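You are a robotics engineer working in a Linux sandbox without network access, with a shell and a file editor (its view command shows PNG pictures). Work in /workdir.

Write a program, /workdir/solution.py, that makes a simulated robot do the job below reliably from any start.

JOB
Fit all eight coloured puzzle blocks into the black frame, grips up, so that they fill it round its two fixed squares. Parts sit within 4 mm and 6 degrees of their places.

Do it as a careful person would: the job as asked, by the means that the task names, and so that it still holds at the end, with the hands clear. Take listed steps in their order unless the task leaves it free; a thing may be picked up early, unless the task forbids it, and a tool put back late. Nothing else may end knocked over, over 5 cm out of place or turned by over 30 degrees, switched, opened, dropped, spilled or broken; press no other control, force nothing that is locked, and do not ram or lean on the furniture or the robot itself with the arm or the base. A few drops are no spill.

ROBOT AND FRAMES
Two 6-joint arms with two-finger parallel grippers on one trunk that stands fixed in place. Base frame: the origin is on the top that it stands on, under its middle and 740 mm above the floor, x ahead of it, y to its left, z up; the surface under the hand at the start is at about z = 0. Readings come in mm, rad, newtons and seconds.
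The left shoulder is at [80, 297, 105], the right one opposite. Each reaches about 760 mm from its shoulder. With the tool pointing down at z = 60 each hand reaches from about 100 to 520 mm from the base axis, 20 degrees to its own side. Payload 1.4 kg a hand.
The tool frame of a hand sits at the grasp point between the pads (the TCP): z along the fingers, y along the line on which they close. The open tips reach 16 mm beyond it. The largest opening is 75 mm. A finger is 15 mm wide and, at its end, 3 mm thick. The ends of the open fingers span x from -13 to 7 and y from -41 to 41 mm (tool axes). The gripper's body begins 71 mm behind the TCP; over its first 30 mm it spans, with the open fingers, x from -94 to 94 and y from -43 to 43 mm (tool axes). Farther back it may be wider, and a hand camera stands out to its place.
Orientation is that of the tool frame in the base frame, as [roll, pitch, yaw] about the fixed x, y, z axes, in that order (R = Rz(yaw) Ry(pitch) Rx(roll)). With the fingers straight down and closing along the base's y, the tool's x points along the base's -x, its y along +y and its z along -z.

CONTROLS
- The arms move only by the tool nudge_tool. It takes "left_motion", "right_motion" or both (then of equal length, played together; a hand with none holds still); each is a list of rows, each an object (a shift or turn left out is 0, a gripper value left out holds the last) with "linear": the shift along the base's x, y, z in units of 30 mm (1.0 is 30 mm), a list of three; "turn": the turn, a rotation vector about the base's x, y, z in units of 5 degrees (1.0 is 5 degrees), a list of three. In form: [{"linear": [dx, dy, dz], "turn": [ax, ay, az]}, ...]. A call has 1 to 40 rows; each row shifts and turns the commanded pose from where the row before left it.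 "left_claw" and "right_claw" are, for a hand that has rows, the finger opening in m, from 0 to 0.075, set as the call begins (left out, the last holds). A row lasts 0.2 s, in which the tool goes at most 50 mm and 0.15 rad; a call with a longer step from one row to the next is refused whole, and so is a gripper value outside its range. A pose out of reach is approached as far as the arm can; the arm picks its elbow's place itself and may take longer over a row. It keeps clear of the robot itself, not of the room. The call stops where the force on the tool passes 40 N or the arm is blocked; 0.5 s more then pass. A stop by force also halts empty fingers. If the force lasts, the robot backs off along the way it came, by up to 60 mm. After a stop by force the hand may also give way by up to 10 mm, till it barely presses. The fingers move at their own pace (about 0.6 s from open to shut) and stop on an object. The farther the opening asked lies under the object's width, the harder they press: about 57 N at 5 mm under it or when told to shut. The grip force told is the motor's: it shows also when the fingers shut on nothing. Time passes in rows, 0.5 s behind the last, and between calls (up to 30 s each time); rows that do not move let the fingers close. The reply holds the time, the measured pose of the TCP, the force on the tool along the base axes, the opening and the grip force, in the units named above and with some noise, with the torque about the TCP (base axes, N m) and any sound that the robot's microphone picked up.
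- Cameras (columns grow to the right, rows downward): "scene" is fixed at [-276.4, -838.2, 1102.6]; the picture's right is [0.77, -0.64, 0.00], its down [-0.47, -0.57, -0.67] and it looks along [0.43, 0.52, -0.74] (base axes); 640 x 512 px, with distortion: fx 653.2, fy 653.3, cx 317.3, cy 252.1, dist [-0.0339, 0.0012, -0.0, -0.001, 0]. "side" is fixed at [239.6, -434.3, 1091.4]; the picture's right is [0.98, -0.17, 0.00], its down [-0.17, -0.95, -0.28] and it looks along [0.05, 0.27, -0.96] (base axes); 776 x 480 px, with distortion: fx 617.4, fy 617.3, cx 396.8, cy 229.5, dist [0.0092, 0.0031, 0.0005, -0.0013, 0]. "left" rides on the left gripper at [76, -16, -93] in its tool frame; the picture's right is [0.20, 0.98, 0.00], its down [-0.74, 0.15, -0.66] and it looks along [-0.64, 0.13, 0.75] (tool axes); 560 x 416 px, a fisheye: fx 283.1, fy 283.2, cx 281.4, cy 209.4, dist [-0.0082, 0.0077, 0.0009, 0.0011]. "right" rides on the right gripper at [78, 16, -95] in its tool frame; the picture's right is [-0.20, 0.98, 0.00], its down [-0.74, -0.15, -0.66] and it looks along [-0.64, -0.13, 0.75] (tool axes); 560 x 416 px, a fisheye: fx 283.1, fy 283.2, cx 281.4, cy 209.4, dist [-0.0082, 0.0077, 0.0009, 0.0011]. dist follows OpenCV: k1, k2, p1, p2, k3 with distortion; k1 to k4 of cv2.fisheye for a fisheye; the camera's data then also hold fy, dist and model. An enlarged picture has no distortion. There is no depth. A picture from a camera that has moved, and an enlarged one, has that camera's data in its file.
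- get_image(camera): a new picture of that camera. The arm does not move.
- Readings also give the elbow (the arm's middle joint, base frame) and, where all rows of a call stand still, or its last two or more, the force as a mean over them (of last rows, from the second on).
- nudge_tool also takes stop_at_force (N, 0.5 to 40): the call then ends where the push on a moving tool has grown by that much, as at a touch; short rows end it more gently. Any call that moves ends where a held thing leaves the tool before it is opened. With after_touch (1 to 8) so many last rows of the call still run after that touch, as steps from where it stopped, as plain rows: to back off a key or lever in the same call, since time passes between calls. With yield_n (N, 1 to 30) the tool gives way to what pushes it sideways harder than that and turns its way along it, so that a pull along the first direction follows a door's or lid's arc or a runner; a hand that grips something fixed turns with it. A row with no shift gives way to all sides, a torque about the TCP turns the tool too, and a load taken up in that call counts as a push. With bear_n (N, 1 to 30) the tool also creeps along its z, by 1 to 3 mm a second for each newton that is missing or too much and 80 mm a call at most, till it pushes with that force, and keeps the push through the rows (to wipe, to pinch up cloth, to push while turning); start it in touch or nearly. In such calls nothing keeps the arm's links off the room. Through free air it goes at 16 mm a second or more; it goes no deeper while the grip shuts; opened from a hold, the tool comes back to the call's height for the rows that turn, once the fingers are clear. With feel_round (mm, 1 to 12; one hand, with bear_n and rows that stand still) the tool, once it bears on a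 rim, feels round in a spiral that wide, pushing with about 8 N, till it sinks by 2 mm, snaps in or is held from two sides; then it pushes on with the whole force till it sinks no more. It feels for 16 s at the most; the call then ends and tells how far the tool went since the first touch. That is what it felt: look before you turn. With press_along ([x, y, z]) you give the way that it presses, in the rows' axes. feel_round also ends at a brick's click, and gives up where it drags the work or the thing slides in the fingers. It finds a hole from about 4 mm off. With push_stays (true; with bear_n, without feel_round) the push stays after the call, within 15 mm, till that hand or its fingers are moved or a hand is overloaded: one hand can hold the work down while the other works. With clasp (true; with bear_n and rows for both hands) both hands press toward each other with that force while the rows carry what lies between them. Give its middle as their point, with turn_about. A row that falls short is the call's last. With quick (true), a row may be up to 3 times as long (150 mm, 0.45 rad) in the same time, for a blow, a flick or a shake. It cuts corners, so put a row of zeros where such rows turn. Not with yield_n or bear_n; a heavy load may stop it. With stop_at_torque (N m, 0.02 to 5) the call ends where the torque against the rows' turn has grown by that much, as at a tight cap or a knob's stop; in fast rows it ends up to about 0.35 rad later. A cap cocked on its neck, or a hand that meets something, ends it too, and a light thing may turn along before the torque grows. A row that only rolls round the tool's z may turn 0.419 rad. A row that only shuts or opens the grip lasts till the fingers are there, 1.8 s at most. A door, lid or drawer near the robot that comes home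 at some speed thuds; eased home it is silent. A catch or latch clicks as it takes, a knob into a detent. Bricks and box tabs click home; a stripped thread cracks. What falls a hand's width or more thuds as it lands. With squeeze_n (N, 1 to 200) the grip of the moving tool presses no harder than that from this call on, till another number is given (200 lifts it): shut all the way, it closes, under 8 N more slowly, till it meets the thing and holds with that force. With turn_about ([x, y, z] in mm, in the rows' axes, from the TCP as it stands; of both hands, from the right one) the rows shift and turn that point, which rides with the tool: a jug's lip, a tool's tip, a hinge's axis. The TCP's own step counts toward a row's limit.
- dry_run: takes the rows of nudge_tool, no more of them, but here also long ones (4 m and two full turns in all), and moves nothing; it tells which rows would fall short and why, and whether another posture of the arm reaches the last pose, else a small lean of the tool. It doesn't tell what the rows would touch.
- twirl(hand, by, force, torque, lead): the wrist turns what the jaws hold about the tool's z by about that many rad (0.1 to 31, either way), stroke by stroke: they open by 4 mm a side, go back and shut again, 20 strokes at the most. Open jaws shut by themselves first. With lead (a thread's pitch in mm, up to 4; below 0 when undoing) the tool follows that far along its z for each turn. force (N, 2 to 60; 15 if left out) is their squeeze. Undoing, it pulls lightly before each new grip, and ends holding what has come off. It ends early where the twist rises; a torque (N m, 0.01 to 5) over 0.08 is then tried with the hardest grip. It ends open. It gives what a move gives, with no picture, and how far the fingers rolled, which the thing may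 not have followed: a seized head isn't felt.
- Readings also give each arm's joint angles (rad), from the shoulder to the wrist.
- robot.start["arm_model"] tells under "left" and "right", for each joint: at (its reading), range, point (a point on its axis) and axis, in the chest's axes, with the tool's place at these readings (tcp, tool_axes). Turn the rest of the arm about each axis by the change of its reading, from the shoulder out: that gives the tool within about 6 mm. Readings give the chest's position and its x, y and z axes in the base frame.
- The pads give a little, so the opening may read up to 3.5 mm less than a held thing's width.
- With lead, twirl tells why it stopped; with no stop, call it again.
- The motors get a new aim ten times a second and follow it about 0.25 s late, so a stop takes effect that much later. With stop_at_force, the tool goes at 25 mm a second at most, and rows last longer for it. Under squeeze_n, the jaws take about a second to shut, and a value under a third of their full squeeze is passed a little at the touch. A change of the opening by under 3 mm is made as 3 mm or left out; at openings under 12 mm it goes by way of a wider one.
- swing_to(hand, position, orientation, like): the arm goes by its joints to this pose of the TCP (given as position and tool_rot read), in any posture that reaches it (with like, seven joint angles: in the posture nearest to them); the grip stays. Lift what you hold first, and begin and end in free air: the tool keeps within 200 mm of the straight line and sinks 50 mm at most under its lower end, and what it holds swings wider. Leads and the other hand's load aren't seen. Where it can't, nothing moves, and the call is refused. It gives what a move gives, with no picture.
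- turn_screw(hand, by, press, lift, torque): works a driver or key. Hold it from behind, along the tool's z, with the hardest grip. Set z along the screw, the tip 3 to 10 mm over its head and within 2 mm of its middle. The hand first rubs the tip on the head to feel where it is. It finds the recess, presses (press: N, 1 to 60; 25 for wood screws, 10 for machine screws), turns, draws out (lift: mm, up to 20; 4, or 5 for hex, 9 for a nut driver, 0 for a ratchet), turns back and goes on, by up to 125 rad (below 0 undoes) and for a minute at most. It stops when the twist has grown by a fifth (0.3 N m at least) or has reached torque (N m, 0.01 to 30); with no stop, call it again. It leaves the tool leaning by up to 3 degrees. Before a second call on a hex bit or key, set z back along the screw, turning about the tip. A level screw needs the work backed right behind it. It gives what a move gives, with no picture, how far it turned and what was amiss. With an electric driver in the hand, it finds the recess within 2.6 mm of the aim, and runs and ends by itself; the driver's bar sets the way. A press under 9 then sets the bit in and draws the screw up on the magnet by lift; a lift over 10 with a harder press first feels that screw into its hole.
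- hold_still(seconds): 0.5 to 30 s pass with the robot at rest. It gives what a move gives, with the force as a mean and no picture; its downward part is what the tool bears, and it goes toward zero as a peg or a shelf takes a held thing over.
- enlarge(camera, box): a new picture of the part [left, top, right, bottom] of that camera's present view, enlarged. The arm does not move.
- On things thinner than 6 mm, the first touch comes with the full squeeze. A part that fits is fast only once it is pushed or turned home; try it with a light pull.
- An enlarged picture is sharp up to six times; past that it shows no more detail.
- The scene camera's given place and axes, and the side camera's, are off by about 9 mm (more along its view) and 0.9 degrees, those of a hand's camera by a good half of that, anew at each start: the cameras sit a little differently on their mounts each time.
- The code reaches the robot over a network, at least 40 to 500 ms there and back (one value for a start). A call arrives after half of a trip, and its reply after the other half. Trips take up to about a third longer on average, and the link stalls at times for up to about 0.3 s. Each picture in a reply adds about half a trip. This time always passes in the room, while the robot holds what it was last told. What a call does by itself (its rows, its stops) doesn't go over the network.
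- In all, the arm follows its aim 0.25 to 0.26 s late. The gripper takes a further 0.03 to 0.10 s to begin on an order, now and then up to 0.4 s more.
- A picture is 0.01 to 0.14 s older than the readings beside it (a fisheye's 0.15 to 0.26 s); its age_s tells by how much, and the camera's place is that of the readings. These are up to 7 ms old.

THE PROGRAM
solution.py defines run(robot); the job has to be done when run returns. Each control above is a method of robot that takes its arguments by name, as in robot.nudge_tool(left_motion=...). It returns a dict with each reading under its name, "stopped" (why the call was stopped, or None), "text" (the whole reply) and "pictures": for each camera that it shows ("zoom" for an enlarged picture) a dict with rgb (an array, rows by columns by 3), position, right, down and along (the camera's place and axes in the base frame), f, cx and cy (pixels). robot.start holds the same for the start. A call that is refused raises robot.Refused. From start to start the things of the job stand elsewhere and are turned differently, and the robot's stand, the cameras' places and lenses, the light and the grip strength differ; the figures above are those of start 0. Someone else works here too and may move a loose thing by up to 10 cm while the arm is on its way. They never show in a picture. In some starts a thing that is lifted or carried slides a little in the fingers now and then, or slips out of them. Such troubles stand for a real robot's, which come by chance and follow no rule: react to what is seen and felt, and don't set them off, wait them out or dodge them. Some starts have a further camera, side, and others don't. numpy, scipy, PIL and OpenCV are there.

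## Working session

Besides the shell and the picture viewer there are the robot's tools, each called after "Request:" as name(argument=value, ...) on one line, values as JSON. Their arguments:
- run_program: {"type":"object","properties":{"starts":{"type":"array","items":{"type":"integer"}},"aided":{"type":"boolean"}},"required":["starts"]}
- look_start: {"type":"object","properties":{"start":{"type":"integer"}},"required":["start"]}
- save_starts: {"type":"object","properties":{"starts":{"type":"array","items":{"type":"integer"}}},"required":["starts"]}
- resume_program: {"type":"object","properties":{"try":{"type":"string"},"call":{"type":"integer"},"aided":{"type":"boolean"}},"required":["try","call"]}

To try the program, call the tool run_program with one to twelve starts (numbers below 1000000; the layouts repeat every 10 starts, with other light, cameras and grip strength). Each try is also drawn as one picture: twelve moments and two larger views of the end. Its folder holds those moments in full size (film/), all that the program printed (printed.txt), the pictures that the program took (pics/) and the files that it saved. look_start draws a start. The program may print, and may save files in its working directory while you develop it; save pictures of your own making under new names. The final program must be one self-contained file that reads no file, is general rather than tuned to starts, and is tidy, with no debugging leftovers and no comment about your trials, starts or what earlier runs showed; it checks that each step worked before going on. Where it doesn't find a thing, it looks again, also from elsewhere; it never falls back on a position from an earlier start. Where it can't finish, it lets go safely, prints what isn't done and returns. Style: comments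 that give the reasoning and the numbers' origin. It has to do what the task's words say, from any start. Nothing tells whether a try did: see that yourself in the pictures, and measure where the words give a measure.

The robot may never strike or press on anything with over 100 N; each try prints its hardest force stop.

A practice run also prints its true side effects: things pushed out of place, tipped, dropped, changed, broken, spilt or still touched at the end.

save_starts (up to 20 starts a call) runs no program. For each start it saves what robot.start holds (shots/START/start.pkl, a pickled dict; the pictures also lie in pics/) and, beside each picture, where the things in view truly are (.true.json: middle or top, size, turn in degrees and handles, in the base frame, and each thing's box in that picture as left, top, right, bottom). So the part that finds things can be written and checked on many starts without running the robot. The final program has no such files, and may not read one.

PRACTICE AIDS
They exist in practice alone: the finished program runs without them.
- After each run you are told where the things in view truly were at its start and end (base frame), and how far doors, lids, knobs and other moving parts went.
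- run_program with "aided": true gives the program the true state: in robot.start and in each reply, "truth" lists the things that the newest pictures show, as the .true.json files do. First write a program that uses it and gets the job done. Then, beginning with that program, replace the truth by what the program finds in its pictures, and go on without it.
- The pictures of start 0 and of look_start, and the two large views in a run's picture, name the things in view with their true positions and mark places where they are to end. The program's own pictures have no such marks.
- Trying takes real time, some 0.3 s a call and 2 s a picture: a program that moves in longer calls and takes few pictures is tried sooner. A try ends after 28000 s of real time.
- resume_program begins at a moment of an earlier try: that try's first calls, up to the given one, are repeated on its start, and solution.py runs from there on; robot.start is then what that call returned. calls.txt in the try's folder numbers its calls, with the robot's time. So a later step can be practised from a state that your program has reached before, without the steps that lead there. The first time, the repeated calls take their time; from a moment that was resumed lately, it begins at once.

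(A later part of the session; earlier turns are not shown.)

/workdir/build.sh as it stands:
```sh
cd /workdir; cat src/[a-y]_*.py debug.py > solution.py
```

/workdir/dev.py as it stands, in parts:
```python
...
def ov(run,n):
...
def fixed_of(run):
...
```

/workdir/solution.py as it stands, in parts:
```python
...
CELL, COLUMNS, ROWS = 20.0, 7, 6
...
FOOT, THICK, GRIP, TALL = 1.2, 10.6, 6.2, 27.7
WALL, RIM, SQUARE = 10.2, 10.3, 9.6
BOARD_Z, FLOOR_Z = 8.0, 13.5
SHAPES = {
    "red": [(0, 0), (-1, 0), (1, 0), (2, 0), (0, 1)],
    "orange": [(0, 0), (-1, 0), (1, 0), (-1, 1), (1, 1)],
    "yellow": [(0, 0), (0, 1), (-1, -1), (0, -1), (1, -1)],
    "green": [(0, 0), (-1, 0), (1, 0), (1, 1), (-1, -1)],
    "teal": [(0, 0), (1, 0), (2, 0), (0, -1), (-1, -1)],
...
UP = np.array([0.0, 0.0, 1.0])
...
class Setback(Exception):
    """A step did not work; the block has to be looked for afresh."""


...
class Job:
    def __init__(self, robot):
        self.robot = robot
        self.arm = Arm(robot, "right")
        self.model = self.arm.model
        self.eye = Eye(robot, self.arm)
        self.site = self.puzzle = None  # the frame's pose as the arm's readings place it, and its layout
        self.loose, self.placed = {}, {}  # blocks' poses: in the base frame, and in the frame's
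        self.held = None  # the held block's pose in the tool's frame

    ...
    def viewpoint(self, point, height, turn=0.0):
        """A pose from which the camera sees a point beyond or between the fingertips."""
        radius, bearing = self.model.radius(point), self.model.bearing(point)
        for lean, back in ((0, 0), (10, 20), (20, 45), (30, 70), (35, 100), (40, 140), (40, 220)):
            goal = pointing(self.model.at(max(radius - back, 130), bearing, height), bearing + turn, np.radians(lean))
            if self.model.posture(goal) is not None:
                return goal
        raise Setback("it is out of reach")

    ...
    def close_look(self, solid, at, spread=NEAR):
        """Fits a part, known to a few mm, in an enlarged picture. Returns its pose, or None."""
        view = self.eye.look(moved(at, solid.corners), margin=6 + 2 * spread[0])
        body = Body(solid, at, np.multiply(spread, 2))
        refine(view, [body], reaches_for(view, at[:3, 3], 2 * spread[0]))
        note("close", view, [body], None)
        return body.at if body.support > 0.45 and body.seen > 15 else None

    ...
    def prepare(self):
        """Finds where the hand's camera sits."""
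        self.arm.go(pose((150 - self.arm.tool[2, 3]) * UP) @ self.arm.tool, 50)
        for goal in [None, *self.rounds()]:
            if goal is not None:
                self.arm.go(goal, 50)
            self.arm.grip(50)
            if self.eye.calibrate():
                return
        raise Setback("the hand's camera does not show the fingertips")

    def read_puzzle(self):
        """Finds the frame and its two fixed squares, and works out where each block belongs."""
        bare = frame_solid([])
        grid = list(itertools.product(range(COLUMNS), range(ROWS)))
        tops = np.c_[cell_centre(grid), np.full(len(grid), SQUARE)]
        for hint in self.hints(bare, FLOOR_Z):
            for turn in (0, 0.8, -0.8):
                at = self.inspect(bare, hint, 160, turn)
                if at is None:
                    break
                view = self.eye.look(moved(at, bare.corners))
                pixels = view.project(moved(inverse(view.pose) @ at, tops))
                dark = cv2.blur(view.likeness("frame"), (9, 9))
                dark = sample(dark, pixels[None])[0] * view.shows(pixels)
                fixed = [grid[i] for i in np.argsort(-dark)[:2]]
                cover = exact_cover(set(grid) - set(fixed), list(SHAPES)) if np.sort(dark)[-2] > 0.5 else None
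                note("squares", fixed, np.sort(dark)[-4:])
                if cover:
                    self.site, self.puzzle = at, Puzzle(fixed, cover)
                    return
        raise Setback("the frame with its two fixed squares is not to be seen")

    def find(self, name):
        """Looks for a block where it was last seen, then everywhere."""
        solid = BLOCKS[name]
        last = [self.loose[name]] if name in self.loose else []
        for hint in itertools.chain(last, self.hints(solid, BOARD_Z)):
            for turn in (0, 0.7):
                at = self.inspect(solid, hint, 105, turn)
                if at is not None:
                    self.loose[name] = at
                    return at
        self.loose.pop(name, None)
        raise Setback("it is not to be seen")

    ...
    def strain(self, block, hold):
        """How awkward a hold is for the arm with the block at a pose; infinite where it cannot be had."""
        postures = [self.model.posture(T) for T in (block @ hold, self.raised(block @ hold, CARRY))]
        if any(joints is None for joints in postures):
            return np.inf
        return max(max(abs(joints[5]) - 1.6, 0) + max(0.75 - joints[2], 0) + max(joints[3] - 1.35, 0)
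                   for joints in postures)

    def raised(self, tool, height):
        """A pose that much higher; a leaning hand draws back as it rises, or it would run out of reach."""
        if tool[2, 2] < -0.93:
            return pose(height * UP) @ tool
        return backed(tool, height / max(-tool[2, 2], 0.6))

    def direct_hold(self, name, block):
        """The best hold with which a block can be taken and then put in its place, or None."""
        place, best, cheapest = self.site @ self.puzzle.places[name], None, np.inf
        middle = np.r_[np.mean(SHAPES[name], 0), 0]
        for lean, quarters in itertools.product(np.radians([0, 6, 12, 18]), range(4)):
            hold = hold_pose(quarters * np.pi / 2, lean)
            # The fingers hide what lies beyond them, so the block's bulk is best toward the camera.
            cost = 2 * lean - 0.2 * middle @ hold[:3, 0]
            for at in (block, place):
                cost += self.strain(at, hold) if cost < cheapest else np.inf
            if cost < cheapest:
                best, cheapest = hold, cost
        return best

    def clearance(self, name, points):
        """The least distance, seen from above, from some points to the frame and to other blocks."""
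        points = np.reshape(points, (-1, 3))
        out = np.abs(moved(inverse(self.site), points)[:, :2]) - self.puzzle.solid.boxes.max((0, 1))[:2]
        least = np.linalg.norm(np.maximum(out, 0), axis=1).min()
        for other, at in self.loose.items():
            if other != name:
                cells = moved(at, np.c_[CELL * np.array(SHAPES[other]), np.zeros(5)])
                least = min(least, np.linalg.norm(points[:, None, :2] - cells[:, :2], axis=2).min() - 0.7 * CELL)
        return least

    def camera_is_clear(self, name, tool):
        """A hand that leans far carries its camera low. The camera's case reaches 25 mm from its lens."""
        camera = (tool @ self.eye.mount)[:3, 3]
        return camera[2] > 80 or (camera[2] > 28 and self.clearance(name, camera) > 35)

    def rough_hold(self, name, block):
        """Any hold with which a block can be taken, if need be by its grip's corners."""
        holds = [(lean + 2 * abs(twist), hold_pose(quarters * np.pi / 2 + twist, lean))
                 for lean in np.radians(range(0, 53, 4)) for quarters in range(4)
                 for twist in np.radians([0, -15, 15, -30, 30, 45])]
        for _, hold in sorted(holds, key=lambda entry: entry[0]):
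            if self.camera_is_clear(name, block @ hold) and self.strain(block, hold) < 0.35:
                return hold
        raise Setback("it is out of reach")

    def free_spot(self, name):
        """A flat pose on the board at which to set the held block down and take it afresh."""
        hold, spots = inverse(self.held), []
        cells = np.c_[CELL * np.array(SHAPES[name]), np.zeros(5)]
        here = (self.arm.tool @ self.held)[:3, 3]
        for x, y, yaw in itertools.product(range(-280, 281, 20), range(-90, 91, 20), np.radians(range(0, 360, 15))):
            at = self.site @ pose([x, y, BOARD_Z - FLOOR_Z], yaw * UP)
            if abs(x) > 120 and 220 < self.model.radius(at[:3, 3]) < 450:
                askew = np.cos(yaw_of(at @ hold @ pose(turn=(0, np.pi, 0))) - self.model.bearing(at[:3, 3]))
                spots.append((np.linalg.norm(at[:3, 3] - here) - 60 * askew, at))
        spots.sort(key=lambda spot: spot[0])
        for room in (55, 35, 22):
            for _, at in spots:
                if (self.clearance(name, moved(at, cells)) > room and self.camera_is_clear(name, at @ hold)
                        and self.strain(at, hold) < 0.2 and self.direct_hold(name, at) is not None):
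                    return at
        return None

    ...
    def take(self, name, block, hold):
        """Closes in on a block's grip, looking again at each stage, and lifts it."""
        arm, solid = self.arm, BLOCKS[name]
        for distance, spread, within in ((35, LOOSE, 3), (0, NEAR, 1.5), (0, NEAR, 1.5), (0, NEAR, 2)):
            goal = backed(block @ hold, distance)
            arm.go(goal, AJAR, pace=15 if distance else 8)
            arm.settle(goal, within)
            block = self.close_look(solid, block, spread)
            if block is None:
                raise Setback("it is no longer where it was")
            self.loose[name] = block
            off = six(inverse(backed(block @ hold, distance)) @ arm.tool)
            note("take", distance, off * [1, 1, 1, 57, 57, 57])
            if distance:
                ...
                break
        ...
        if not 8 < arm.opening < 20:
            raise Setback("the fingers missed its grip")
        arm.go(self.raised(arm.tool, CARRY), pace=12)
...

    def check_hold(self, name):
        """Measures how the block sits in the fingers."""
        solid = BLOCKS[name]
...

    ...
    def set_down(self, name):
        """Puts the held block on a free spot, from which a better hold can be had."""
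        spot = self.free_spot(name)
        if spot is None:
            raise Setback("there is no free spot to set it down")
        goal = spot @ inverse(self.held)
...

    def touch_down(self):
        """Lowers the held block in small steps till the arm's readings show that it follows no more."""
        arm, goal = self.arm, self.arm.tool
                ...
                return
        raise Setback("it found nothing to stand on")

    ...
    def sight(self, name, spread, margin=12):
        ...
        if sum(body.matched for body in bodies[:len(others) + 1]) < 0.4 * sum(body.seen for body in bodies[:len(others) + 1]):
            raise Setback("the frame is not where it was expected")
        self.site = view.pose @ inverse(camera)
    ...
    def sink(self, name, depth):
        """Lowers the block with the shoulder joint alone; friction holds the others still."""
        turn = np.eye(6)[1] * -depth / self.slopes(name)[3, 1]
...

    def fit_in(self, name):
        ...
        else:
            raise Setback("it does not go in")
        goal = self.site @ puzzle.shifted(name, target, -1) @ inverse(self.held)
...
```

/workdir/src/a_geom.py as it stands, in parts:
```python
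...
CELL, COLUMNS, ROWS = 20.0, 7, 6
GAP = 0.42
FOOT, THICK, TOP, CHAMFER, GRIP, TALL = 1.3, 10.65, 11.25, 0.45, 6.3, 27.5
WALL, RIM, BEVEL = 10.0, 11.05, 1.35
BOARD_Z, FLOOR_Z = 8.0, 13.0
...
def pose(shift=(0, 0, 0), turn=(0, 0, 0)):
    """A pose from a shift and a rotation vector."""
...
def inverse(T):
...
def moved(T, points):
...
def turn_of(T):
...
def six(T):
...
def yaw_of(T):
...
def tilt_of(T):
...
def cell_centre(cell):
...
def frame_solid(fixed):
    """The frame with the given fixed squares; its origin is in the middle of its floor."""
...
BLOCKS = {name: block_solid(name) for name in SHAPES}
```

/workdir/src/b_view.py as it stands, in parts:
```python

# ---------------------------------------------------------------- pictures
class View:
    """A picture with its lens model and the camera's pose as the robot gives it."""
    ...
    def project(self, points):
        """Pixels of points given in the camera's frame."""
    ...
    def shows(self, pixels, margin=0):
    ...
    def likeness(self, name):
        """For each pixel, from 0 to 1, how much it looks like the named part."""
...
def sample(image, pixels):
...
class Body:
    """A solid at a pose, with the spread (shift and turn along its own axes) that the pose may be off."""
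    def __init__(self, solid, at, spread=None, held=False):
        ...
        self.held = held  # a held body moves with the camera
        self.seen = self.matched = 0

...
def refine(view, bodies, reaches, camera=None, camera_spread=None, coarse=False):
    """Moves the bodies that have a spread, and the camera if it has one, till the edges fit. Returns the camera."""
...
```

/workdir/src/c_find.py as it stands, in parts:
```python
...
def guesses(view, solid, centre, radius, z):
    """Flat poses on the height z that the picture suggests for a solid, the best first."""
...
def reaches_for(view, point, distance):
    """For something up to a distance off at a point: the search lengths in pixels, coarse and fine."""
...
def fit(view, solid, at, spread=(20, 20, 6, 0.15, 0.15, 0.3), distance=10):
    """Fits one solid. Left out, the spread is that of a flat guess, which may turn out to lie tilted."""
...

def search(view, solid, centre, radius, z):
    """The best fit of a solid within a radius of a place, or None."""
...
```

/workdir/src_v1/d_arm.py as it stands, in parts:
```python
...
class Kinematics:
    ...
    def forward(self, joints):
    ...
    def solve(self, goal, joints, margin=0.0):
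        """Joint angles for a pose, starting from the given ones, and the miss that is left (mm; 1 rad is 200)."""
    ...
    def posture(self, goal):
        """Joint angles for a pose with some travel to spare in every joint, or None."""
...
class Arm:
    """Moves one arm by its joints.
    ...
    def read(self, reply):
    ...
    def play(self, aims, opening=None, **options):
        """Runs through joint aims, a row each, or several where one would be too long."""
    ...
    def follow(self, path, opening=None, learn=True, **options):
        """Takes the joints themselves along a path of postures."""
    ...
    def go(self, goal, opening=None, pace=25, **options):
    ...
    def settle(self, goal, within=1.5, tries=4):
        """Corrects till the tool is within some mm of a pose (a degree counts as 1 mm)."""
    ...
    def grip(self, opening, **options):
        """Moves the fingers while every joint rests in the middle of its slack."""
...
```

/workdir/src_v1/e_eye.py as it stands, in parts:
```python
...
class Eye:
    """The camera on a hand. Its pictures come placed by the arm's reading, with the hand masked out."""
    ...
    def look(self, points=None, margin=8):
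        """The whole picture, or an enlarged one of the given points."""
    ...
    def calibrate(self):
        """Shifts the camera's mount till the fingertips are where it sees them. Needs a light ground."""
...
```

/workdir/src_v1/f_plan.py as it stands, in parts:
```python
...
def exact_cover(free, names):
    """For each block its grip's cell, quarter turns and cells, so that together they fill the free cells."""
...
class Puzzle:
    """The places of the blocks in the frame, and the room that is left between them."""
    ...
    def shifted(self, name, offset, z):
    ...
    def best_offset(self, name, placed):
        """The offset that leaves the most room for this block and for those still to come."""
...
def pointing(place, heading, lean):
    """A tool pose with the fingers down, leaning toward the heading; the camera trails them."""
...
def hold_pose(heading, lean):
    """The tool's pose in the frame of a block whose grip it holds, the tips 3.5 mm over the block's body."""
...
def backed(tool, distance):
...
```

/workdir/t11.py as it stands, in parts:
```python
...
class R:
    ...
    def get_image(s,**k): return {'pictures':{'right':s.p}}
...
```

```bash
cd /workdir && sed -i 's/= 1.3, 10.65, 11.25, 0.45, 6.3, 27.5/= 1.3, 10.6, 11.25, 0.45, 6.3, 27.45/; s/^GAP = 0.42/GAP = 0.41/; s/= 10.0, 11.05, 1.35/= 9.95, 11.05, 1.35/' src/a_geom.py && cat > t20.py <<'E'
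from dev import *
import sys
run=8; FX=fixed_of(run); np.set_printoptions(precision=2)
k=float(sys.argv[1]); prev=None; stage=0
lines=open(glob.glob(f'/workdir/runs/{run:03d}_*/printed.txt')[0]).read().split('\n')
for i,l in enumerate(lines):
    if ' close ' not in l or 'fra' in l: continue
    n=int(l.split('[')[1].split(']')[0]); tag,v,B,cam=ov(run,n); name=B[0][0]; nxt=lines[i+1]
    kind='first' if nxt.startswith('block') else 'far' if nxt.startswith('take 35') else 'near' if nxt.startswith('take 0') else 'held'
    if kind=='first': at=B[0][2]; sp=[6,6,6,.04,.04,.04]
    elif kind=='far': at=prev; sp=[8,8,8,.03,.03,.03]
    elif kind=='near': at=prev; sp=[3,3,3,k,k,k*1.5]
    else: at=v.pose@inverse(pv.pose)@prev; sp=[2,2,2,k*1.5,k*1.5,.02]
    b=fit(v,BLOCKS[name],at,sp,2*sp[0])
    T=inverse(v.pose)@b.at; R=np.array([[-.2,.98,0],[-.74,-.15,-.66],[-.64,-.13,.75]]).T
    d=np.r_[R@(T[:3,3]-(inverse(v.pose)@at)[:3,3]),57*R@turn_of(T@inverse(inverse(v.pose)@at))]
    print(n,name[:3],kind.ljust(5),d,'%.2f %.2f'%(b.support,b.score),'vs rec',six(inverse(B[0][1])@b.at)*[1,1,1,57,57,57] if name=='white' else ''); prev=b.at; pv=v
E
python t20.py 0.008
```

```text
4 yel first [-1.    0.39 -0.77 -0.24  0.09 -0.1 ] 0.94 0.94 vs rec 
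5 yel far   [-0.23  4.98  1.03 -0.55  0.26  0.02] 0.89 0.89 vs rec 
6 yel near  [ 0.26  0.67  0.93  0.01 -0.01  0.08] 0.89 0.89 vs rec 
7 yel held  [ 0.18 -0.12 -0.12 -0.56  0.54  0.28] 0.92 0.92 vs rec 
19 pur first [-0.28  0.69 -0.62 -0.37  0.16 -0.32] 0.84 0.84 vs rec 
20 pur far   [-1.35  1.57  1.74  0.2  -0.07  0.08] 0.92 0.92 vs rec 
21 pur near  [ 2.76  0.07  0.16 -0.06  0.1   0.32] 0.88 0.88 vs rec 
22 pur near  [-0.2   0.39  0.45 -0.21  0.08  0.13] 0.90 0.90 vs rec 
23 pur held  [-0.07 -1.42 -0.16 -0.06  0.08 -0.03] 0.92 0.92 vs rec 
36 blu first [-0.47  0.78 -0.32 -0.61 -0.3   0.06] 0.85 0.85 vs rec 
37 blu far   [ 0.44  0.48 -5.42 -0.29 -0.12 -0.1 ] 0.86 0.86 vs rec 
38 blu near  [-1.08  1.4   0.91 -0.13  0.12 -0.23] 0.90 0.90 vs rec 
39 blu held  [ 0.12 -1.21 -0.09 -0.28  0.12 -0.42] 0.89 0.89 vs rec 
49 ora first [-0.41  0.39 -0.49 -0.14  0.38  0.11] 0.94 0.94 vs rec 
50 ora far   [-2.84 -1.11 -0.67 -0.1  -0.55  0.61] 0.92 0.92 vs rec 
51 ora near  [ 1.34 -2.11  0.63  0.14  0.07 -0.19] 0.88 0.88 vs rec 
52 ora near  [-0.26 -0.12 -0.67 -0.11 -0.08 -0.2 ] 0.87 0.87 vs rec 
53 ora held  [ 0.11 -0.02  0.05  0.01 -0.02 -0.15] 0.88 0.88 vs rec 
55 ora first [-1.35 -0.14 -0.72 -0.56  0.07 -0.39] 0.89 0.89 vs rec 
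56 ora far   [-5.83 -0.74 -3.   -0.45 -1.2   0.09] 0.89 0.89 vs rec 
57 ora near  [-0.8  -2.19 -0.29  0.01 -0.23 -0.23] 0.87 0.87 vs rec 
58 ora held  [ 0.11  1.46  0.58 -0.12  0.04  0.08] 0.94 0.94 vs rec 
72 tea first [-0.57  0.32 -0.24 -0.62  0.03  0.19] 0.77 0.77 vs rec 
73 tea far   [-2.42  1.59 -4.3  -0.74 -0.07 -0.46] 0.83 0.83 vs rec 
74 tea near  [-1.05 -0.56 -0.84 -0.09  0.8   0.06] 0.78 0.78 vs rec 
75 tea near  [-0.24  0.75 -1.1  -0.07  0.09  0.11] 0.78 0.78 vs rec 
76 tea held  [-1.64 -2.33  1.94  0.18 -1.02 -0.81] 0.96 0.96 vs rec 
89 red first [-0.04  0.1  -1.02  0.9   1.11 -0.17] 0.86 0.86 vs rec 
90 red far   [-0.6   6.03  1.39 -0.69 -0.19 -0.06] 0.93 0.93 vs rec 
91 red near  [ 2.58 -0.62 -0.76  0.03  0.09  0.14] 0.87 0.87 vs rec 
92 red near  [-0.21 -0.16  1.21  0.01  0.01  0.2 ] 0.85 0.85 vs rec 
93 red held  [ 0.21  0.58 -0.43 -0.23 -0.2  -0.4 ] 0.88 0.88 vs rec 
95 red first [-2.13  0.25  0.15 -0.41 -0.09 -0.21] 0.92 0.92 vs rec 
96 red far   [-5.39 -0.04 -3.39 -0.61 -1.05  0.02] 0.88 0.88 vs rec 
97 red near  [-0.69 -1.49 -0.12 -0.05 -0.09 -0.09] 0.89 0.89 vs rec 
98 red held  [ 0.18  0.64 -0.04 -0.04 -0.13 -0.23] 0.91 0.91 vs rec 
118 gre first [-0.11  0.41 -1.64  0.48  0.45 -0.21] 0.71 0.71 vs rec 
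119 gre far   [-4.31 -2.07  0.96 -0.19 -0.49  0.42] 0.83 0.83 vs rec 
120 gre near  [ 0.28 -2.5   1.56 -0.29  0.22 -0.35] 0.93 0.93 vs rec 
121 gre held  [-0.05  1.24  0.07  0.67  0.04  0.2 ] 0.90 0.90 vs rec 
133 whi first [ 0.25  0.37 -0.49 -0.54  1.09 -0.54] 0.91 0.87 vs rec [-0.08 -0.26 -0.45  0.69 -0.02 -0.03]
134 whi far   [ 2.4  -0.58  2.66 -0.09  0.07  0.07] 0.90 0.89 vs rec [-0.05 -0.2  -0.41  0.61  0.04 -0.04]
135 whi near  [ 1.45  0.33  0.41  0.21 -0.1  -0.01] 0.88 0.82 vs rec [-0.04 -0.14 -0.33  0.69  0.05 -0.04]
136 whi held  [ 0.05 -1.04 -1.24 -0.05  0.11 -0.14] 0.90 0.27 vs rec [-0.04 -0.11 -0.29  0.65 -0.17  0.14]
138 whi first [-1.53  0.77  0.14  0.2   0.56  0.33] 0.88 0.88 vs rec [-0.02 -0.21 -0.41  0.36 -0.19  0.09]
139 whi far   [-1.88  5.06  0.7  -0.79  0.01 -0.14] 0.90 0.90 vs rec [ 0.04  0.04 -0.12 -0.2   0.24 -0.03]
140 whi near  [2.19 1.34 2.22 0.07 0.17 0.19] 0.87 0.87 vs rec [ 0.26 -0.08 -0.56 -0.35 -0.03 -0.02]
141 whi near  [-0.68  0.54 -1.06  0.17  0.02  0.07] 0.82 0.82 vs rec [ 1.17 -0.28 -1.83 -0.24 -1.1   0.17]
142 whi held  [ 1.13 -0.79 -1.54  0.08  0.28 -0.47] 0.58 0.58 vs rec [ 0.19  0.08 -0.29 -0.14 -1.42  0.3 ]
```

```bash
cd /workdir && sed -i 's/b=fit(v,BLOCKS\[name\],at,sp,2\*sp\[0\])/bs=[fit(v,BLOCKS[name],at,sp,d) for d in (0,2*sp[0])]; b=max(bs,key=lambda b:b.support)/; s/(b.support,b.score)/(bs[0].support,bs[1].support)/' t20.py && python t20.py 0.006 | grep "whi\|held\|tea"
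```

```text
7 yel held  [ 0.15 -0.18 -0.11 -0.33  0.48  0.4 ] 0.93 0.93 vs rec 
23 pur held  [-0.06 -1.41 -0.16 -0.09  0.1  -0.03] 0.92 0.92 vs rec 
39 blu held  [ 0.13 -1.22 -0.11 -0.23  0.11 -0.41] 0.89 0.89 vs rec 
53 ora held  [ 0.11 -0.02  0.04 -0.01 -0.03 -0.16] 0.88 0.88 vs rec 
58 ora held  [ 0.11  1.46  0.59 -0.11  0.02  0.08] 0.94 0.94 vs rec 
72 tea first [-0.67  0.26 -0.02 -0.54 -0.1   0.17] 0.82 0.77 vs rec 
73 tea far   [-2.42  1.49 -4.52 -0.59 -0.08 -0.43] 0.57 0.85 vs rec 
74 tea near  [-2.62 -0.91  1.05 -0.03 -0.06  0.04] 0.74 0.85 vs rec 
75 tea near  [-0.3   0.75 -1.06 -0.06  0.    0.1 ] 0.82 0.82 vs rec 
76 tea held  [-0.06 -1.99  0.02  0.1  -0.15 -0.78] 0.96 0.96 vs rec 
93 red held  [ 0.22  0.58 -0.44 -0.22 -0.19 -0.4 ] 0.88 0.88 vs rec 
98 red held  [ 0.18  0.64 -0.04 -0.04 -0.13 -0.23] 0.91 0.91 vs rec 
121 gre held  [-0.04  1.25  0.07  0.58  0.08  0.18] 0.90 0.90 vs rec 
133 whi first [ 0.25  0.37 -0.49 -0.54  1.09 -0.54] 0.91 0.91 vs rec [-0.08 -0.26 -0.45  0.69 -0.02 -0.03]
134 whi far   [ 2.4  -0.58  2.66 -0.09  0.07  0.07] 0.90 0.90 vs rec [-0.05 -0.19 -0.41  0.61  0.04 -0.04]
135 whi near  [ 1.45  0.33  0.41  0.2  -0.09 -0.02] 0.88 0.88 vs rec [-0.04 -0.14 -0.33  0.7   0.04 -0.03]
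136 whi held  [ 0.05 -1.04 -1.24 -0.04  0.09 -0.13] 0.90 0.90 vs rec [-0.04 -0.11 -0.29  0.64 -0.17  0.14]
138 whi first [-1.54  0.77  0.14  0.21  0.56  0.34] 0.88 0.88 vs rec [-0.02 -0.21 -0.41  0.36 -0.17  0.09]
139 whi far   [-1.87  5.06  0.7  -0.79 -0.   -0.15] 0.60 0.90 vs rec [ 0.04  0.04 -0.12 -0.2   0.24 -0.03]
140 whi near  [2.17 1.34 2.25 0.06 0.14 0.18] 0.86 0.87 vs rec [ 0.28 -0.07 -0.59 -0.33 -0.06 -0.01]
141 whi near  [-0.64  0.56 -1.14  0.12  0.08  0.07] 0.82 0.82 vs rec [ 1.14 -0.26 -1.79 -0.17 -1.07  0.18]
142 whi held  [-0.03 -1.14 -0.34 -0.2  -0.04 -0.34] 0.77 0.77 vs rec [ 1.36 -0.25 -1.42  0.21 -1.71  0.18]
```

```bash
cd /workdir && python - <<'E'
p='src/c_find.py'; s=open(p).read()
a=s.index("def search(")
s=s[:a]+'''def search(view, solid, centre, radius):
    """The best fit of a solid within a radius of a place, or None."""
    best = None
    for _, at in guesses(view, solid, centre, radius, FLOOR_Z if solid.name == "frame" else BOARD_Z)[:5]:
        body = fit(view, solid, at)
        if best is None or body.score > best.score:
            best = body
        if best.score > 0.8:
            break
    return best
'''
open(p,'w').write(s)
p='src/b_view.py'; s=open(p).read()
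s=s.replace("self.seen = self.matched = 0","self.seen = self.matched = self.score = 0")
open(p,'w').write(s)
E
cat > src/g_job.py <<'E'


# ---------------------------------------------------------------- the job
WIDE, AJAR = 75, 32  # mm: the fingers' opening to look between them, and to pass over a grip
CARRY = 52  # mm over the board: a carried block's underside clears the grips in the frame by 18 mm
LOOKOUT = 150  # mm: the hand's height for looking round, with the fingertips above the T-shirts
# How far a pose may be off along and about its axes (mm, rad):
FAR = [8, 8, 8, 0.03, 0.03, 0.03]  # after a long move of the arm
NEAR = [3, 3, 3, 0.007, 0.007, 0.01]  # after a short one
GRIPPED = [2, 2, 2, 0.01, 0.01, 0.02]  # after the fingers have shut on it, or let it go
STEADY = [0.3, 0.3, 0.3, 0.003, 0.003, 0.003]  # while they hold it
SLID = [6, 6, 6, 0.2, 0.2, 0.2]  # after it has slid in them
RESTING = [0.3, 0.3, 0.02, 0.0005, 0.0005, 0.008]  # while it lies in the frame, where others may nudge it


class Setback(Exception):
    """A step did not work; the block has to be looked for afresh."""


def note(*words):
    pass


class Job:
    def __init__(self, robot):
        self.robot = robot
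        self.arm = Arm(robot, "right")
        self.model = self.arm.model
        self.eye = Eye(robot, self.arm)
        self.site = self.puzzle = None  # the frame's pose as the arm's readings place it, and its layout
        self.loose, self.placed = {}, {}  # blocks' poses: in the base frame, and in the frame's
        self.held = None  # the held block's pose in the tool's frame

    # ------------------------------------------------------------ looking
    def viewpoint(self, point, turn=0.0):
        """A pose from which the camera sees a point beyond or between the fingertips."""
        radius, bearing = self.model.radius(point), self.model.bearing(point)
        for lean, back in ((0, 0), (10, 20), (20, 45), (30, 70), (35, 100), (40, 140), (40, 220), (40, 300)):
            goal = pointing(self.model.at(max(radius - back, 150), bearing, LOOKOUT), bearing + turn, np.radians(lean))
            if self.model.posture(goal) is not None:
                return goal
        raise Setback("it is out of reach")

    def rounds(self):
        """Poses from which the hand's camera sees all that the arm can reach."""
        for radius, bearings in ((330, (15, -20, 50, -55)), (170, (-20, 30, 70))):
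            for bearing in np.radians(bearings):
                yield pointing(self.model.at(radius, bearing, LOOKOUT + 20), bearing, 0.1)

    def overviews(self):
        yield View(self.robot.get_image(camera="scene")["pictures"]["scene"])
        for goal in self.rounds():
            self.arm.go(goal, WIDE)
            yield self.eye.look()

    def hints(self, solid, last):
        """Places to look for a part: where it was last seen, then what one overview after another suggests."""
        if last is not None:
            yield last
        for view in self.overviews():
            body = search(view, solid, self.model.at(280, 0.3, 0), 500)
            if body and body.score > 0.5 and self.model.radius(body.at[:3, 3]) < 780:
                yield body.at

    def notice(self, view, centre, radius):
        """Notes where a picture plainly shows loose blocks."""
        for name, solid in BLOCKS.items():
            body = None if name in self.placed else search(view, solid, centre, radius)
            if body and body.score > 0.7:
                self.loose[name] = body.at

    def close_look(self, solid, at, spread):
        """Fits a part, known to a few mm, in an enlarged picture. Returns its pose, or None."""
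        view = self.eye.look(moved(at, solid.corners), margin=10 + 2 * spread[0])
        fits = [fit(view, solid, at, spread, distance) for distance in (0, 2 * spread[0])]
        if max(body.support for body in fits) < 0.7:
            fits.append(fit(view, solid, at, SLID, 15))
        body = max(fits, key=lambda body: body.support)
        note("close", view, [body], None)
        return body.at if body.support > 0.5 and body.seen > 20 else None

    def inspections(self, solid, last):
        """Goes to look at each place where a part may be, from several sides, and gives the poses it finds."""
        for hint in self.hints(solid, last):
            for turn in (0, 0.8, -0.8):
                self.arm.go(self.viewpoint(hint[:3, 3], turn), WIDE)
                view = self.eye.look()
                self.notice(view, hint[:3, 3], 300)
                body = search(view, solid, hint[:3, 3], 200)
                note("inspect %.2f" % (body.score if body else 0), view, [body] if body else [], None)
                if body and body.score > 0.5:
                    hint = body.at
                    at = self.close_look(solid, hint, FAR)
                    if at is not None:
                        yield at
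                elif turn:
                    break

    def prepare(self):
        """Finds where the hand's camera sits."""
        self.arm.go(pose((LOOKOUT - self.arm.tool[2, 3]) * UP) @ self.arm.tool, 50)
        for goal in [None, *self.rounds()]:
            if goal is not None:
                self.arm.go(goal, 50)
            self.arm.grip(50)
            if self.eye.calibrate():
                return
        raise Setback("the hand's camera does not show the fingertips")

    def find_frame(self):
        """Finds the frame; the first time also its two fixed squares, and so where each block belongs."""
        bare = frame_solid([])
        grid = list(itertools.product(range(COLUMNS), range(ROWS)))
        tops = np.c_[cell_centre(grid), np.full(len(grid), RIM)]
        for at in self.inspections(bare, self.site):
            if self.puzzle:
                self.site = at @ pose(turn=np.pi * UP * (at[:3, 0] @ self.site[:3, 0] < 0))
                return
            view = self.eye.look(moved(at, bare.corners))
            pixels = view.project(moved(inverse(view.pose) @ at, tops))
            dark = sample(cv2.blur(view.likeness("frame"), (9, 9)), pixels[None])[0] * view.shows(pixels)
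            fixed = [grid[i] for i in np.argsort(-dark)[:2]]
            cover = exact_cover(set(grid) - set(fixed), list(SHAPES)) if np.sort(dark)[-2] > 0.5 else None
            note("squares", fixed, np.sort(dark)[-4:])
            if cover:
                self.site, self.puzzle = at, Puzzle(fixed, cover)
                return
        raise Setback("the frame with its two fixed squares is not to be seen")

    def find(self, name):
        for at in self.inspections(BLOCKS[name], self.loose.get(name)):
            self.loose[name] = at
            return at
        self.loose.pop(name, None)
        raise Setback("it is not to be seen")

    # ------------------------------------------------------------ choosing a hold
    def strain(self, block, hold):
        """How awkward a hold is for the arm with the block at a pose; infinite where it cannot be had."""
        postures = [self.model.posture(T) for T in (block @ hold, self.raised(block @ hold, CARRY))]
        if any(joints is None for joints in postures):
            return np.inf
        return max(max(abs(joints[5]) - 1.6, 0) + max(0.75 - joints[2], 0) + max(joints[3] - 1.35, 0)
                   for joints in postures)

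    def raised(self, tool, height):
        """A pose that much higher; a leaning hand draws back as it rises, or it would run out of reach."""
        if tool[2, 2] < -0.93:
            return pose(height * UP) @ tool
        return backed(tool, height / max(-tool[2, 2], 0.6))

    def clearance(self, name, points):
        """The least distance, seen from above, from some points to the frame and to other blocks."""
        points = np.reshape(points, (-1, 3))
        out = np.abs(moved(inverse(self.site), points)[:, :2]) - self.puzzle.solid.boxes.max((0, 1))[:2]
        least = np.linalg.norm(np.maximum(out, 0), axis=1).min()
        for other, at in self.loose.items():
            if other != name:
                cells = moved(at, np.c_[CELL * np.array(SHAPES[other]), np.zeros(5)])
                least = min(least, np.linalg.norm(points[:, None, :2] - cells[:, :2], axis=2).min() - 0.7 * CELL)
        return least

    def camera_is_clear(self, name, tool):
        """A hand that leans far carries its camera low. The camera's case reaches 25 mm from its lens."""
        camera = (tool @ self.eye.mount)[:3, 3]
        return camera[2] > 80 or (camera[2] > 28 and self.clearance(name, camera) > 35)

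    def direct_hold(self, name, block):
        """The best hold with which a block can be taken and then put in its place, or None."""
        place, best, cheapest = self.site @ self.puzzle.places[name], None, np.inf
        middle = np.r_[np.mean(SHAPES[name], 0), 0]
        for lean, quarters in itertools.product(np.radians([0, 6, 12, 18]), range(4)):
            hold = hold_pose(quarters * np.pi / 2, lean)
            # The fingers hide what lies beyond them, so the block's bulk is best toward the camera.
            cost = 2 * lean - 0.2 * middle @ hold[:3, 0]
            for at in (block, place):
                cost += self.strain(at, hold) if cost < cheapest else np.inf
            if cost < cheapest and self.camera_is_clear(name, block @ hold):
                best, cheapest = hold, cost
        return best

    def rough_hold(self, name, block):
        """Any hold with which a block can be taken, if need be by its grip's corners."""
        holds = [(lean + 2 * abs(twist), hold_pose(quarters * np.pi / 2 + twist, lean))
                 for lean in np.radians(range(0, 53, 4)) for quarters in range(4)
                 for twist in np.radians([0, -15, 15, -30, 30, 45])]
        for _, hold in sorted(holds, key=lambda entry: entry[0]):
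            if self.camera_is_clear(name, block @ hold) and self.strain(block, hold) < 0.35:
                return hold
        raise Setback("it is out of reach")

    def free_spot(self, name):
        """A flat pose on the board at which to set the held block down and take it afresh."""
        hold, spots = inverse(self.held), []
        cells = np.c_[CELL * np.array(SHAPES[name]), np.zeros(5)]
        here = (self.arm.tool @ self.held)[:3, 3]
        for x, y, yaw in itertools.product(range(-280, 281, 20), range(-90, 91, 20), np.radians(range(0, 360, 15))):
            at = self.site @ pose([x, y, BOARD_Z - FLOOR_Z], yaw * UP)
            if abs(x) > 120 and 220 < self.model.radius(at[:3, 3]) < 450:
                askew = np.cos(yaw_of(at @ hold @ pose(turn=(0, np.pi, 0))) - self.model.bearing(at[:3, 3]))
                spots.append((np.linalg.norm(at[:3, 3] - here) - 60 * askew, at))
        spots.sort(key=lambda spot: spot[0])
        for room in (55, 35, 22):
            for _, at in spots:
                if (self.clearance(name, moved(at, cells)) > room and self.camera_is_clear(name, at @ hold)
                        and self.strain(at, hold) < 0.2 and self.direct_hold(name, at) is not None):
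                    return at
        raise Setback("there is no free spot to set it down")

    # ------------------------------------------------------------ taking and setting down
    def take(self, name, block, hold):
        """Closes in on a block's grip, looking again at each stage, and lifts it."""
        arm, solid = self.arm, BLOCKS[name]
        for distance, spread, within in ((35, FAR, 3), (0, NEAR, 1.5), (0, NEAR, 1.5), (0, NEAR, 2)):
            goal = backed(block @ hold, distance)
            arm.go(goal, AJAR, pace=15 if distance else 8)
            arm.settle(goal, within)
            block = self.close_look(solid, block, spread)
            if block is None:
                raise Setback("it is no longer where it was")
            self.loose[name] = block
            off = six(inverse(backed(block @ hold, distance)) @ arm.tool)
            note("take", distance, off * [1, 1, 1, 57, 57, 57])
            if distance:
                arm.settle(backed(block @ hold, distance), 2)
            elif (np.abs(off) < [2, 2, 2, 0.05, 0.04, 0.025]).all():
                break
        if np.abs(off[:3]).max() > 5:
            raise Setback("the fingers do not get to its grip")
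        held = inverse(arm.tool) @ block
        arm.grip(0)
        note("gripped", arm.opening)
        if not 8 < arm.opening < 20:
            raise Setback("the fingers missed its grip")
        self.held = held
        arm.go(self.raised(arm.tool, CARRY), pace=12)
        self.check_hold(name)

    def check_hold(self, name):
        """Measures how the block sits in the fingers."""
        at = self.close_look(BLOCKS[name], self.arm.tool @ self.held, GRIPPED) if self.arm.opening > 8 else None
        if at is None:
            raise Setback("it is not as it should be in the fingers")
        note("held", six(inverse(self.held) @ inverse(self.arm.tool) @ at) * [1, 1, 1, 57, 57, 57])
        self.held = inverse(self.arm.tool) @ at

    def let_go(self, name):
        self.loose[name] = self.arm.tool @ self.held
        self.held = None
        self.arm.grip(AJAR)
        self.arm.go(self.raised(self.arm.tool, 45), pace=12)

    def set_down(self, name):
        """Puts the held block on a free spot, from which a better hold can be had."""
        goal = self.free_spot(name) @ inverse(self.held)
        self.arm.go(self.raised(goal, CARRY))
        self.arm.go(self.raised(goal, 18), pace=10)
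        self.touch_down()
        self.let_go(name)

    def touch_down(self):
        """Lowers the held block in small steps till the arm's readings show that it follows no more."""
        arm, goal = self.arm, self.arm.tool
        for _ in range(60):
            goal = pose(-3 * UP) @ goal
            arm.go(goal, learn=False)
            note("down", arm.tool[2, 3], goal[2, 3])
            if arm.tool[2, 3] - goal[2, 3] > 7:
                return
        raise Setback("it found nothing to stand on")

    # ------------------------------------------------------------ fitting
    def sight(self, name, spread=NEAR, margin=22):
        """Fits the frame, the placed blocks and the held one in one picture of a block's place."""
        arm, solid = self.arm, BLOCKS[name]
        rim = np.array(list(itertools.product((-margin, margin), (-margin, margin), [0])))
        points = moved(self.site, moved(self.puzzle.places[name], solid.corners).reshape(-1, 1, 3) + rim).reshape(-1, 3)
        fixed = [Body(self.puzzle.solid, np.eye(4)), *(Body(BLOCKS[other], at) for other, at in self.placed.items())]
        own = [] if self.held is None else [Body(solid, self.in_frame(), held=True)]
        for body in own:
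            points = np.r_[points, moved(self.site @ body.at, solid.corners).reshape(-1, 3)]
        view = self.eye.look(points, margin=4)
        coarse, fine = reaches_for(view, points.mean(0), 2 * spread[0])
        camera = refine(view, fixed + own, coarse, inverse(self.site) @ view.pose, spread, coarse=True)
        for body in fixed[1:] + own:
            body.spread = STEADY if body.held else GRIPPED if body.solid is solid else RESTING
        camera = refine(view, fixed + own, fine, camera, NEAR)
        note("sight", view, fixed + own, camera)
        if sum(body.matched for body in fixed) < 0.45 * sum(body.seen for body in fixed):
            raise Setback("the frame is not where it was expected")
        self.site = view.pose @ inverse(camera)
        self.placed.update({body.solid.name: body.at for body in fixed[1:] if body.support > 0.5})
        for body in own:
            self.held = inverse(arm.tool) @ self.site @ body.at
            if body.support < 0.65:
                self.check_hold(name)
        return fixed[1:]

    def in_frame(self, joints=None):
        """The held block's pose in the frame, by the arm's readings or for other joint angles."""
        return inverse(self.site) @ (self.arm.tool if joints is None else self.model.forward(joints)) @ self.held

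    def state(self, name, joints=None):
        """The held block's x, y and turn from its place, and its height over the frame's floor."""
        at = self.in_frame(joints)
        return np.r_[self.puzzle.offset(name, at), at[2, 3]]

    def slopes(self, name):
        """How that state changes with each joint."""
        joints = self.arm.joints
        return np.array([self.state(name, joints + 1e-4 * step) - self.state(name, joints) for step in np.eye(6)]).T * 1e4

    def miss(self, name, target, height):
        """How far from a target the block would be on sinking to a height."""
        state, slope = self.state(name), self.slopes(name)[:, 1]
        return state[:3] + slope[:3] / slope[3] * (height - state[3]) - target

    def trim(self, name, target, height):
        """Cancels that miss with the three light wrist joints alone; they stick far less than the others."""
        arm, extra = self.arm, np.zeros(6)
        for _ in range(8):
            off = self.miss(name, target, height)
            turn = np.r_[0, 0, 0, np.linalg.solve(self.slopes(name)[:3, 3:], -off)]
            way = np.sign(turn) * (np.abs(turn) > [1, 1, 1, 0.0015, 0.0018, 0.004])
            if not way.any():
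                break
            before = arm.joints
            extra *= extra * way > 0
            arm.play([before + arm.centre + way * (0.8 * arm.band + np.abs(turn)) + extra] * 2)
            extra += 0.002 * way * (np.abs(arm.joints - before) < 0.5 * np.abs(turn))
        note("   trim", _, off * [1, 1, 57])
        arm.play([arm.joints + arm.centre])

    def sink(self, name, height):
        """Lowers the block with the shoulder joint alone; friction holds the others still."""
        turn = np.eye(6)[1] * (height - self.state(name)[3]) / self.slopes(name)[3, 1]
        self.arm.follow([self.arm.joints + turn / 2, self.arm.joints + turn], learn=False)

    def bring(self, name, offset, height, pace=6):
        goal = self.site @ self.puzzle.shifted(name, offset, height) @ inverse(self.held)
        if goal[2, 2] > -0.85 or self.model.posture(goal) is None:
            raise Setback("it has turned too far in the fingers")
        self.arm.go(goal, pace=pace)
        return goal

    def report(self, word, name, target):
        note(word, name, (self.state(name)[:3] - target) * [1, 1, 57], self.state(name)[3], np.degrees(tilt_of(self.in_frame())))

    def enter(self, name):
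        """Lines the block up just over its hole and lowers it in. Tells whether it went in."""
        gate = THICK - 2  # the height at which the chamfers have passed each other
        target = self.puzzle.best_offset(name, self.placed)
        self.arm.settle(self.bring(name, target, TOP + 3))
        for _ in range(4):
            self.sight(name)
            target = self.puzzle.best_offset(name, self.placed)
            off = self.miss(name, target, gate)
            note("gate", name, off * [1, 1, 57], self.state(name)[3], np.degrees(tilt_of(self.in_frame())), target * [1, 1, 57],
                 self.puzzle.room(name, self.puzzle.shifted(name, target, 0), self.placed))
            if (np.abs(off) < [0.5, 0.5, 0.009]).all():
                break
            self.trim(name, target, gate)
        self.sink(name, gate - 2)
        self.sight(name)
        self.report("entered", name, target)
        return self.state(name)[3] < gate

    def fit_in(self, name):
        self.bring(name, np.zeros(3), CARRY - 5, pace=25)
        self.sight(name, FAR, margin=45)
        self.arm.settle(self.bring(name, np.zeros(3), TALL + 6))
        self.sight(name, margin=30)
        if not any(self.enter(name) for _ in range(5)):
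            raise Setback("it does not go in")
        target = self.puzzle.best_offset(name, self.placed)
        for height, beyond in ((3, 0), (0, 2)):
            self.trim(name, target, height)
            self.sink(name, height - beyond)
        self.sight(name)
        self.report("floor", name, target)
        offset = self.state(name)[:3]
        self.let_go(name)
        del self.loose[name]
        self.placed[name] = self.puzzle.shifted(name, offset, 0)
        self.check_seat(name)

    def check_seat(self, name, spread=NEAR):
        """Looks whether a block sits in its place; if not, it counts as loose again."""
        body = next(body for body in self.sight(name, spread, margin=50) if body.solid.name == name)
        off = moved(body.at, body.solid.corners) - moved(self.puzzle.places[name], body.solid.corners)
        note("seat", name, body.support, np.abs(off).max((0, 1)), "|", *(f"{n[:3]} {self.puzzle.offset(n, T) * [1, 1, 57]}" for n, T in self.placed.items()))
        if body.support < 0.5 or np.abs(off).max() > 3.5:
            self.loose[name] = self.site @ self.placed.pop(name)
            raise Setback("it does not sit in its place")
        self.placed[name] = self.puzzle.shifted(name, self.puzzle.offset(name, body.at), 0)

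    # ------------------------------------------------------------ the whole job
    def advance(self, name):
        """Takes a block to its place or, where one hold cannot do that, to a spot from which one can."""
        block = self.find(name)
        hold = self.direct_hold(name, block)
        note("BLOCK", name, six(block), hold is not None)
        if hold is None:
            self.take(name, block, self.rough_hold(name, block))
            self.set_down(name)
        else:
            self.take(name, block, hold)
            self.fit_in(name)

    def back_off(self, name):
        """Lifts the hand clear after a setback. A block that is still in the fingers stays there."""
        arm = self.arm
        fallen = None if self.held is None else arm.tool @ self.held
        try:
            if self.held is None:
                arm.grip(max(arm.opening, AJAR))
            arm.go(self.raised(arm.tool, np.clip(100 - arm.tool[2, 3], 0, CARRY)), pace=12)
        except (Stopped, self.robot.Refused):
            pass
        if self.held is not None and arm.opening < 8:
            self.held, self.loose[name] = None, pose([*fallen[:2, 3], BOARD_Z])

    def work(self):
        self.prepare()
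        self.notice(View(self.robot.start["pictures"]["scene"]), self.model.at(280, 0.3, 0), 500)
        tries, name, unsure = dict.fromkeys(BLOCKS, 0), None, True

        def urgency(other):
            """A block is kept at for three tries; else the nearest goes first, which clears the way to the far ones."""
            return tries[other] // 3, other != name, self.model.radius(self.loose[other][:3, 3]) if other in self.loose else 1000

        for _ in range(60):
            left = [other for other in BLOCKS if other not in self.placed and tries[other] < 9]
            try:
                if self.held is not None:
                    self.set_down(name)
                elif unsure:
                    self.find_frame()
                    unsure = False
                elif left:
                    name = min(left, key=urgency)
                    tries[name] += 1
                    self.advance(name)
                else:
                    break
            except (Setback, Stopped, self.robot.Refused) as trouble:
                print(f"Setback with the {name or 'frame'} block: {trouble}")
                self.back_off(name)
                unsure = True
        self.arm.go(self.viewpoint(self.site[:3, 3]), WIDE)
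        for k, name in enumerate(list(self.placed)):
            self.check_seat(name, FAR)
            break
        note("DONE", len(self.placed))


def run(robot):
    Job(robot).work()
E
sh build.sh && python -c "import solution"
```

```text
(no output)
```

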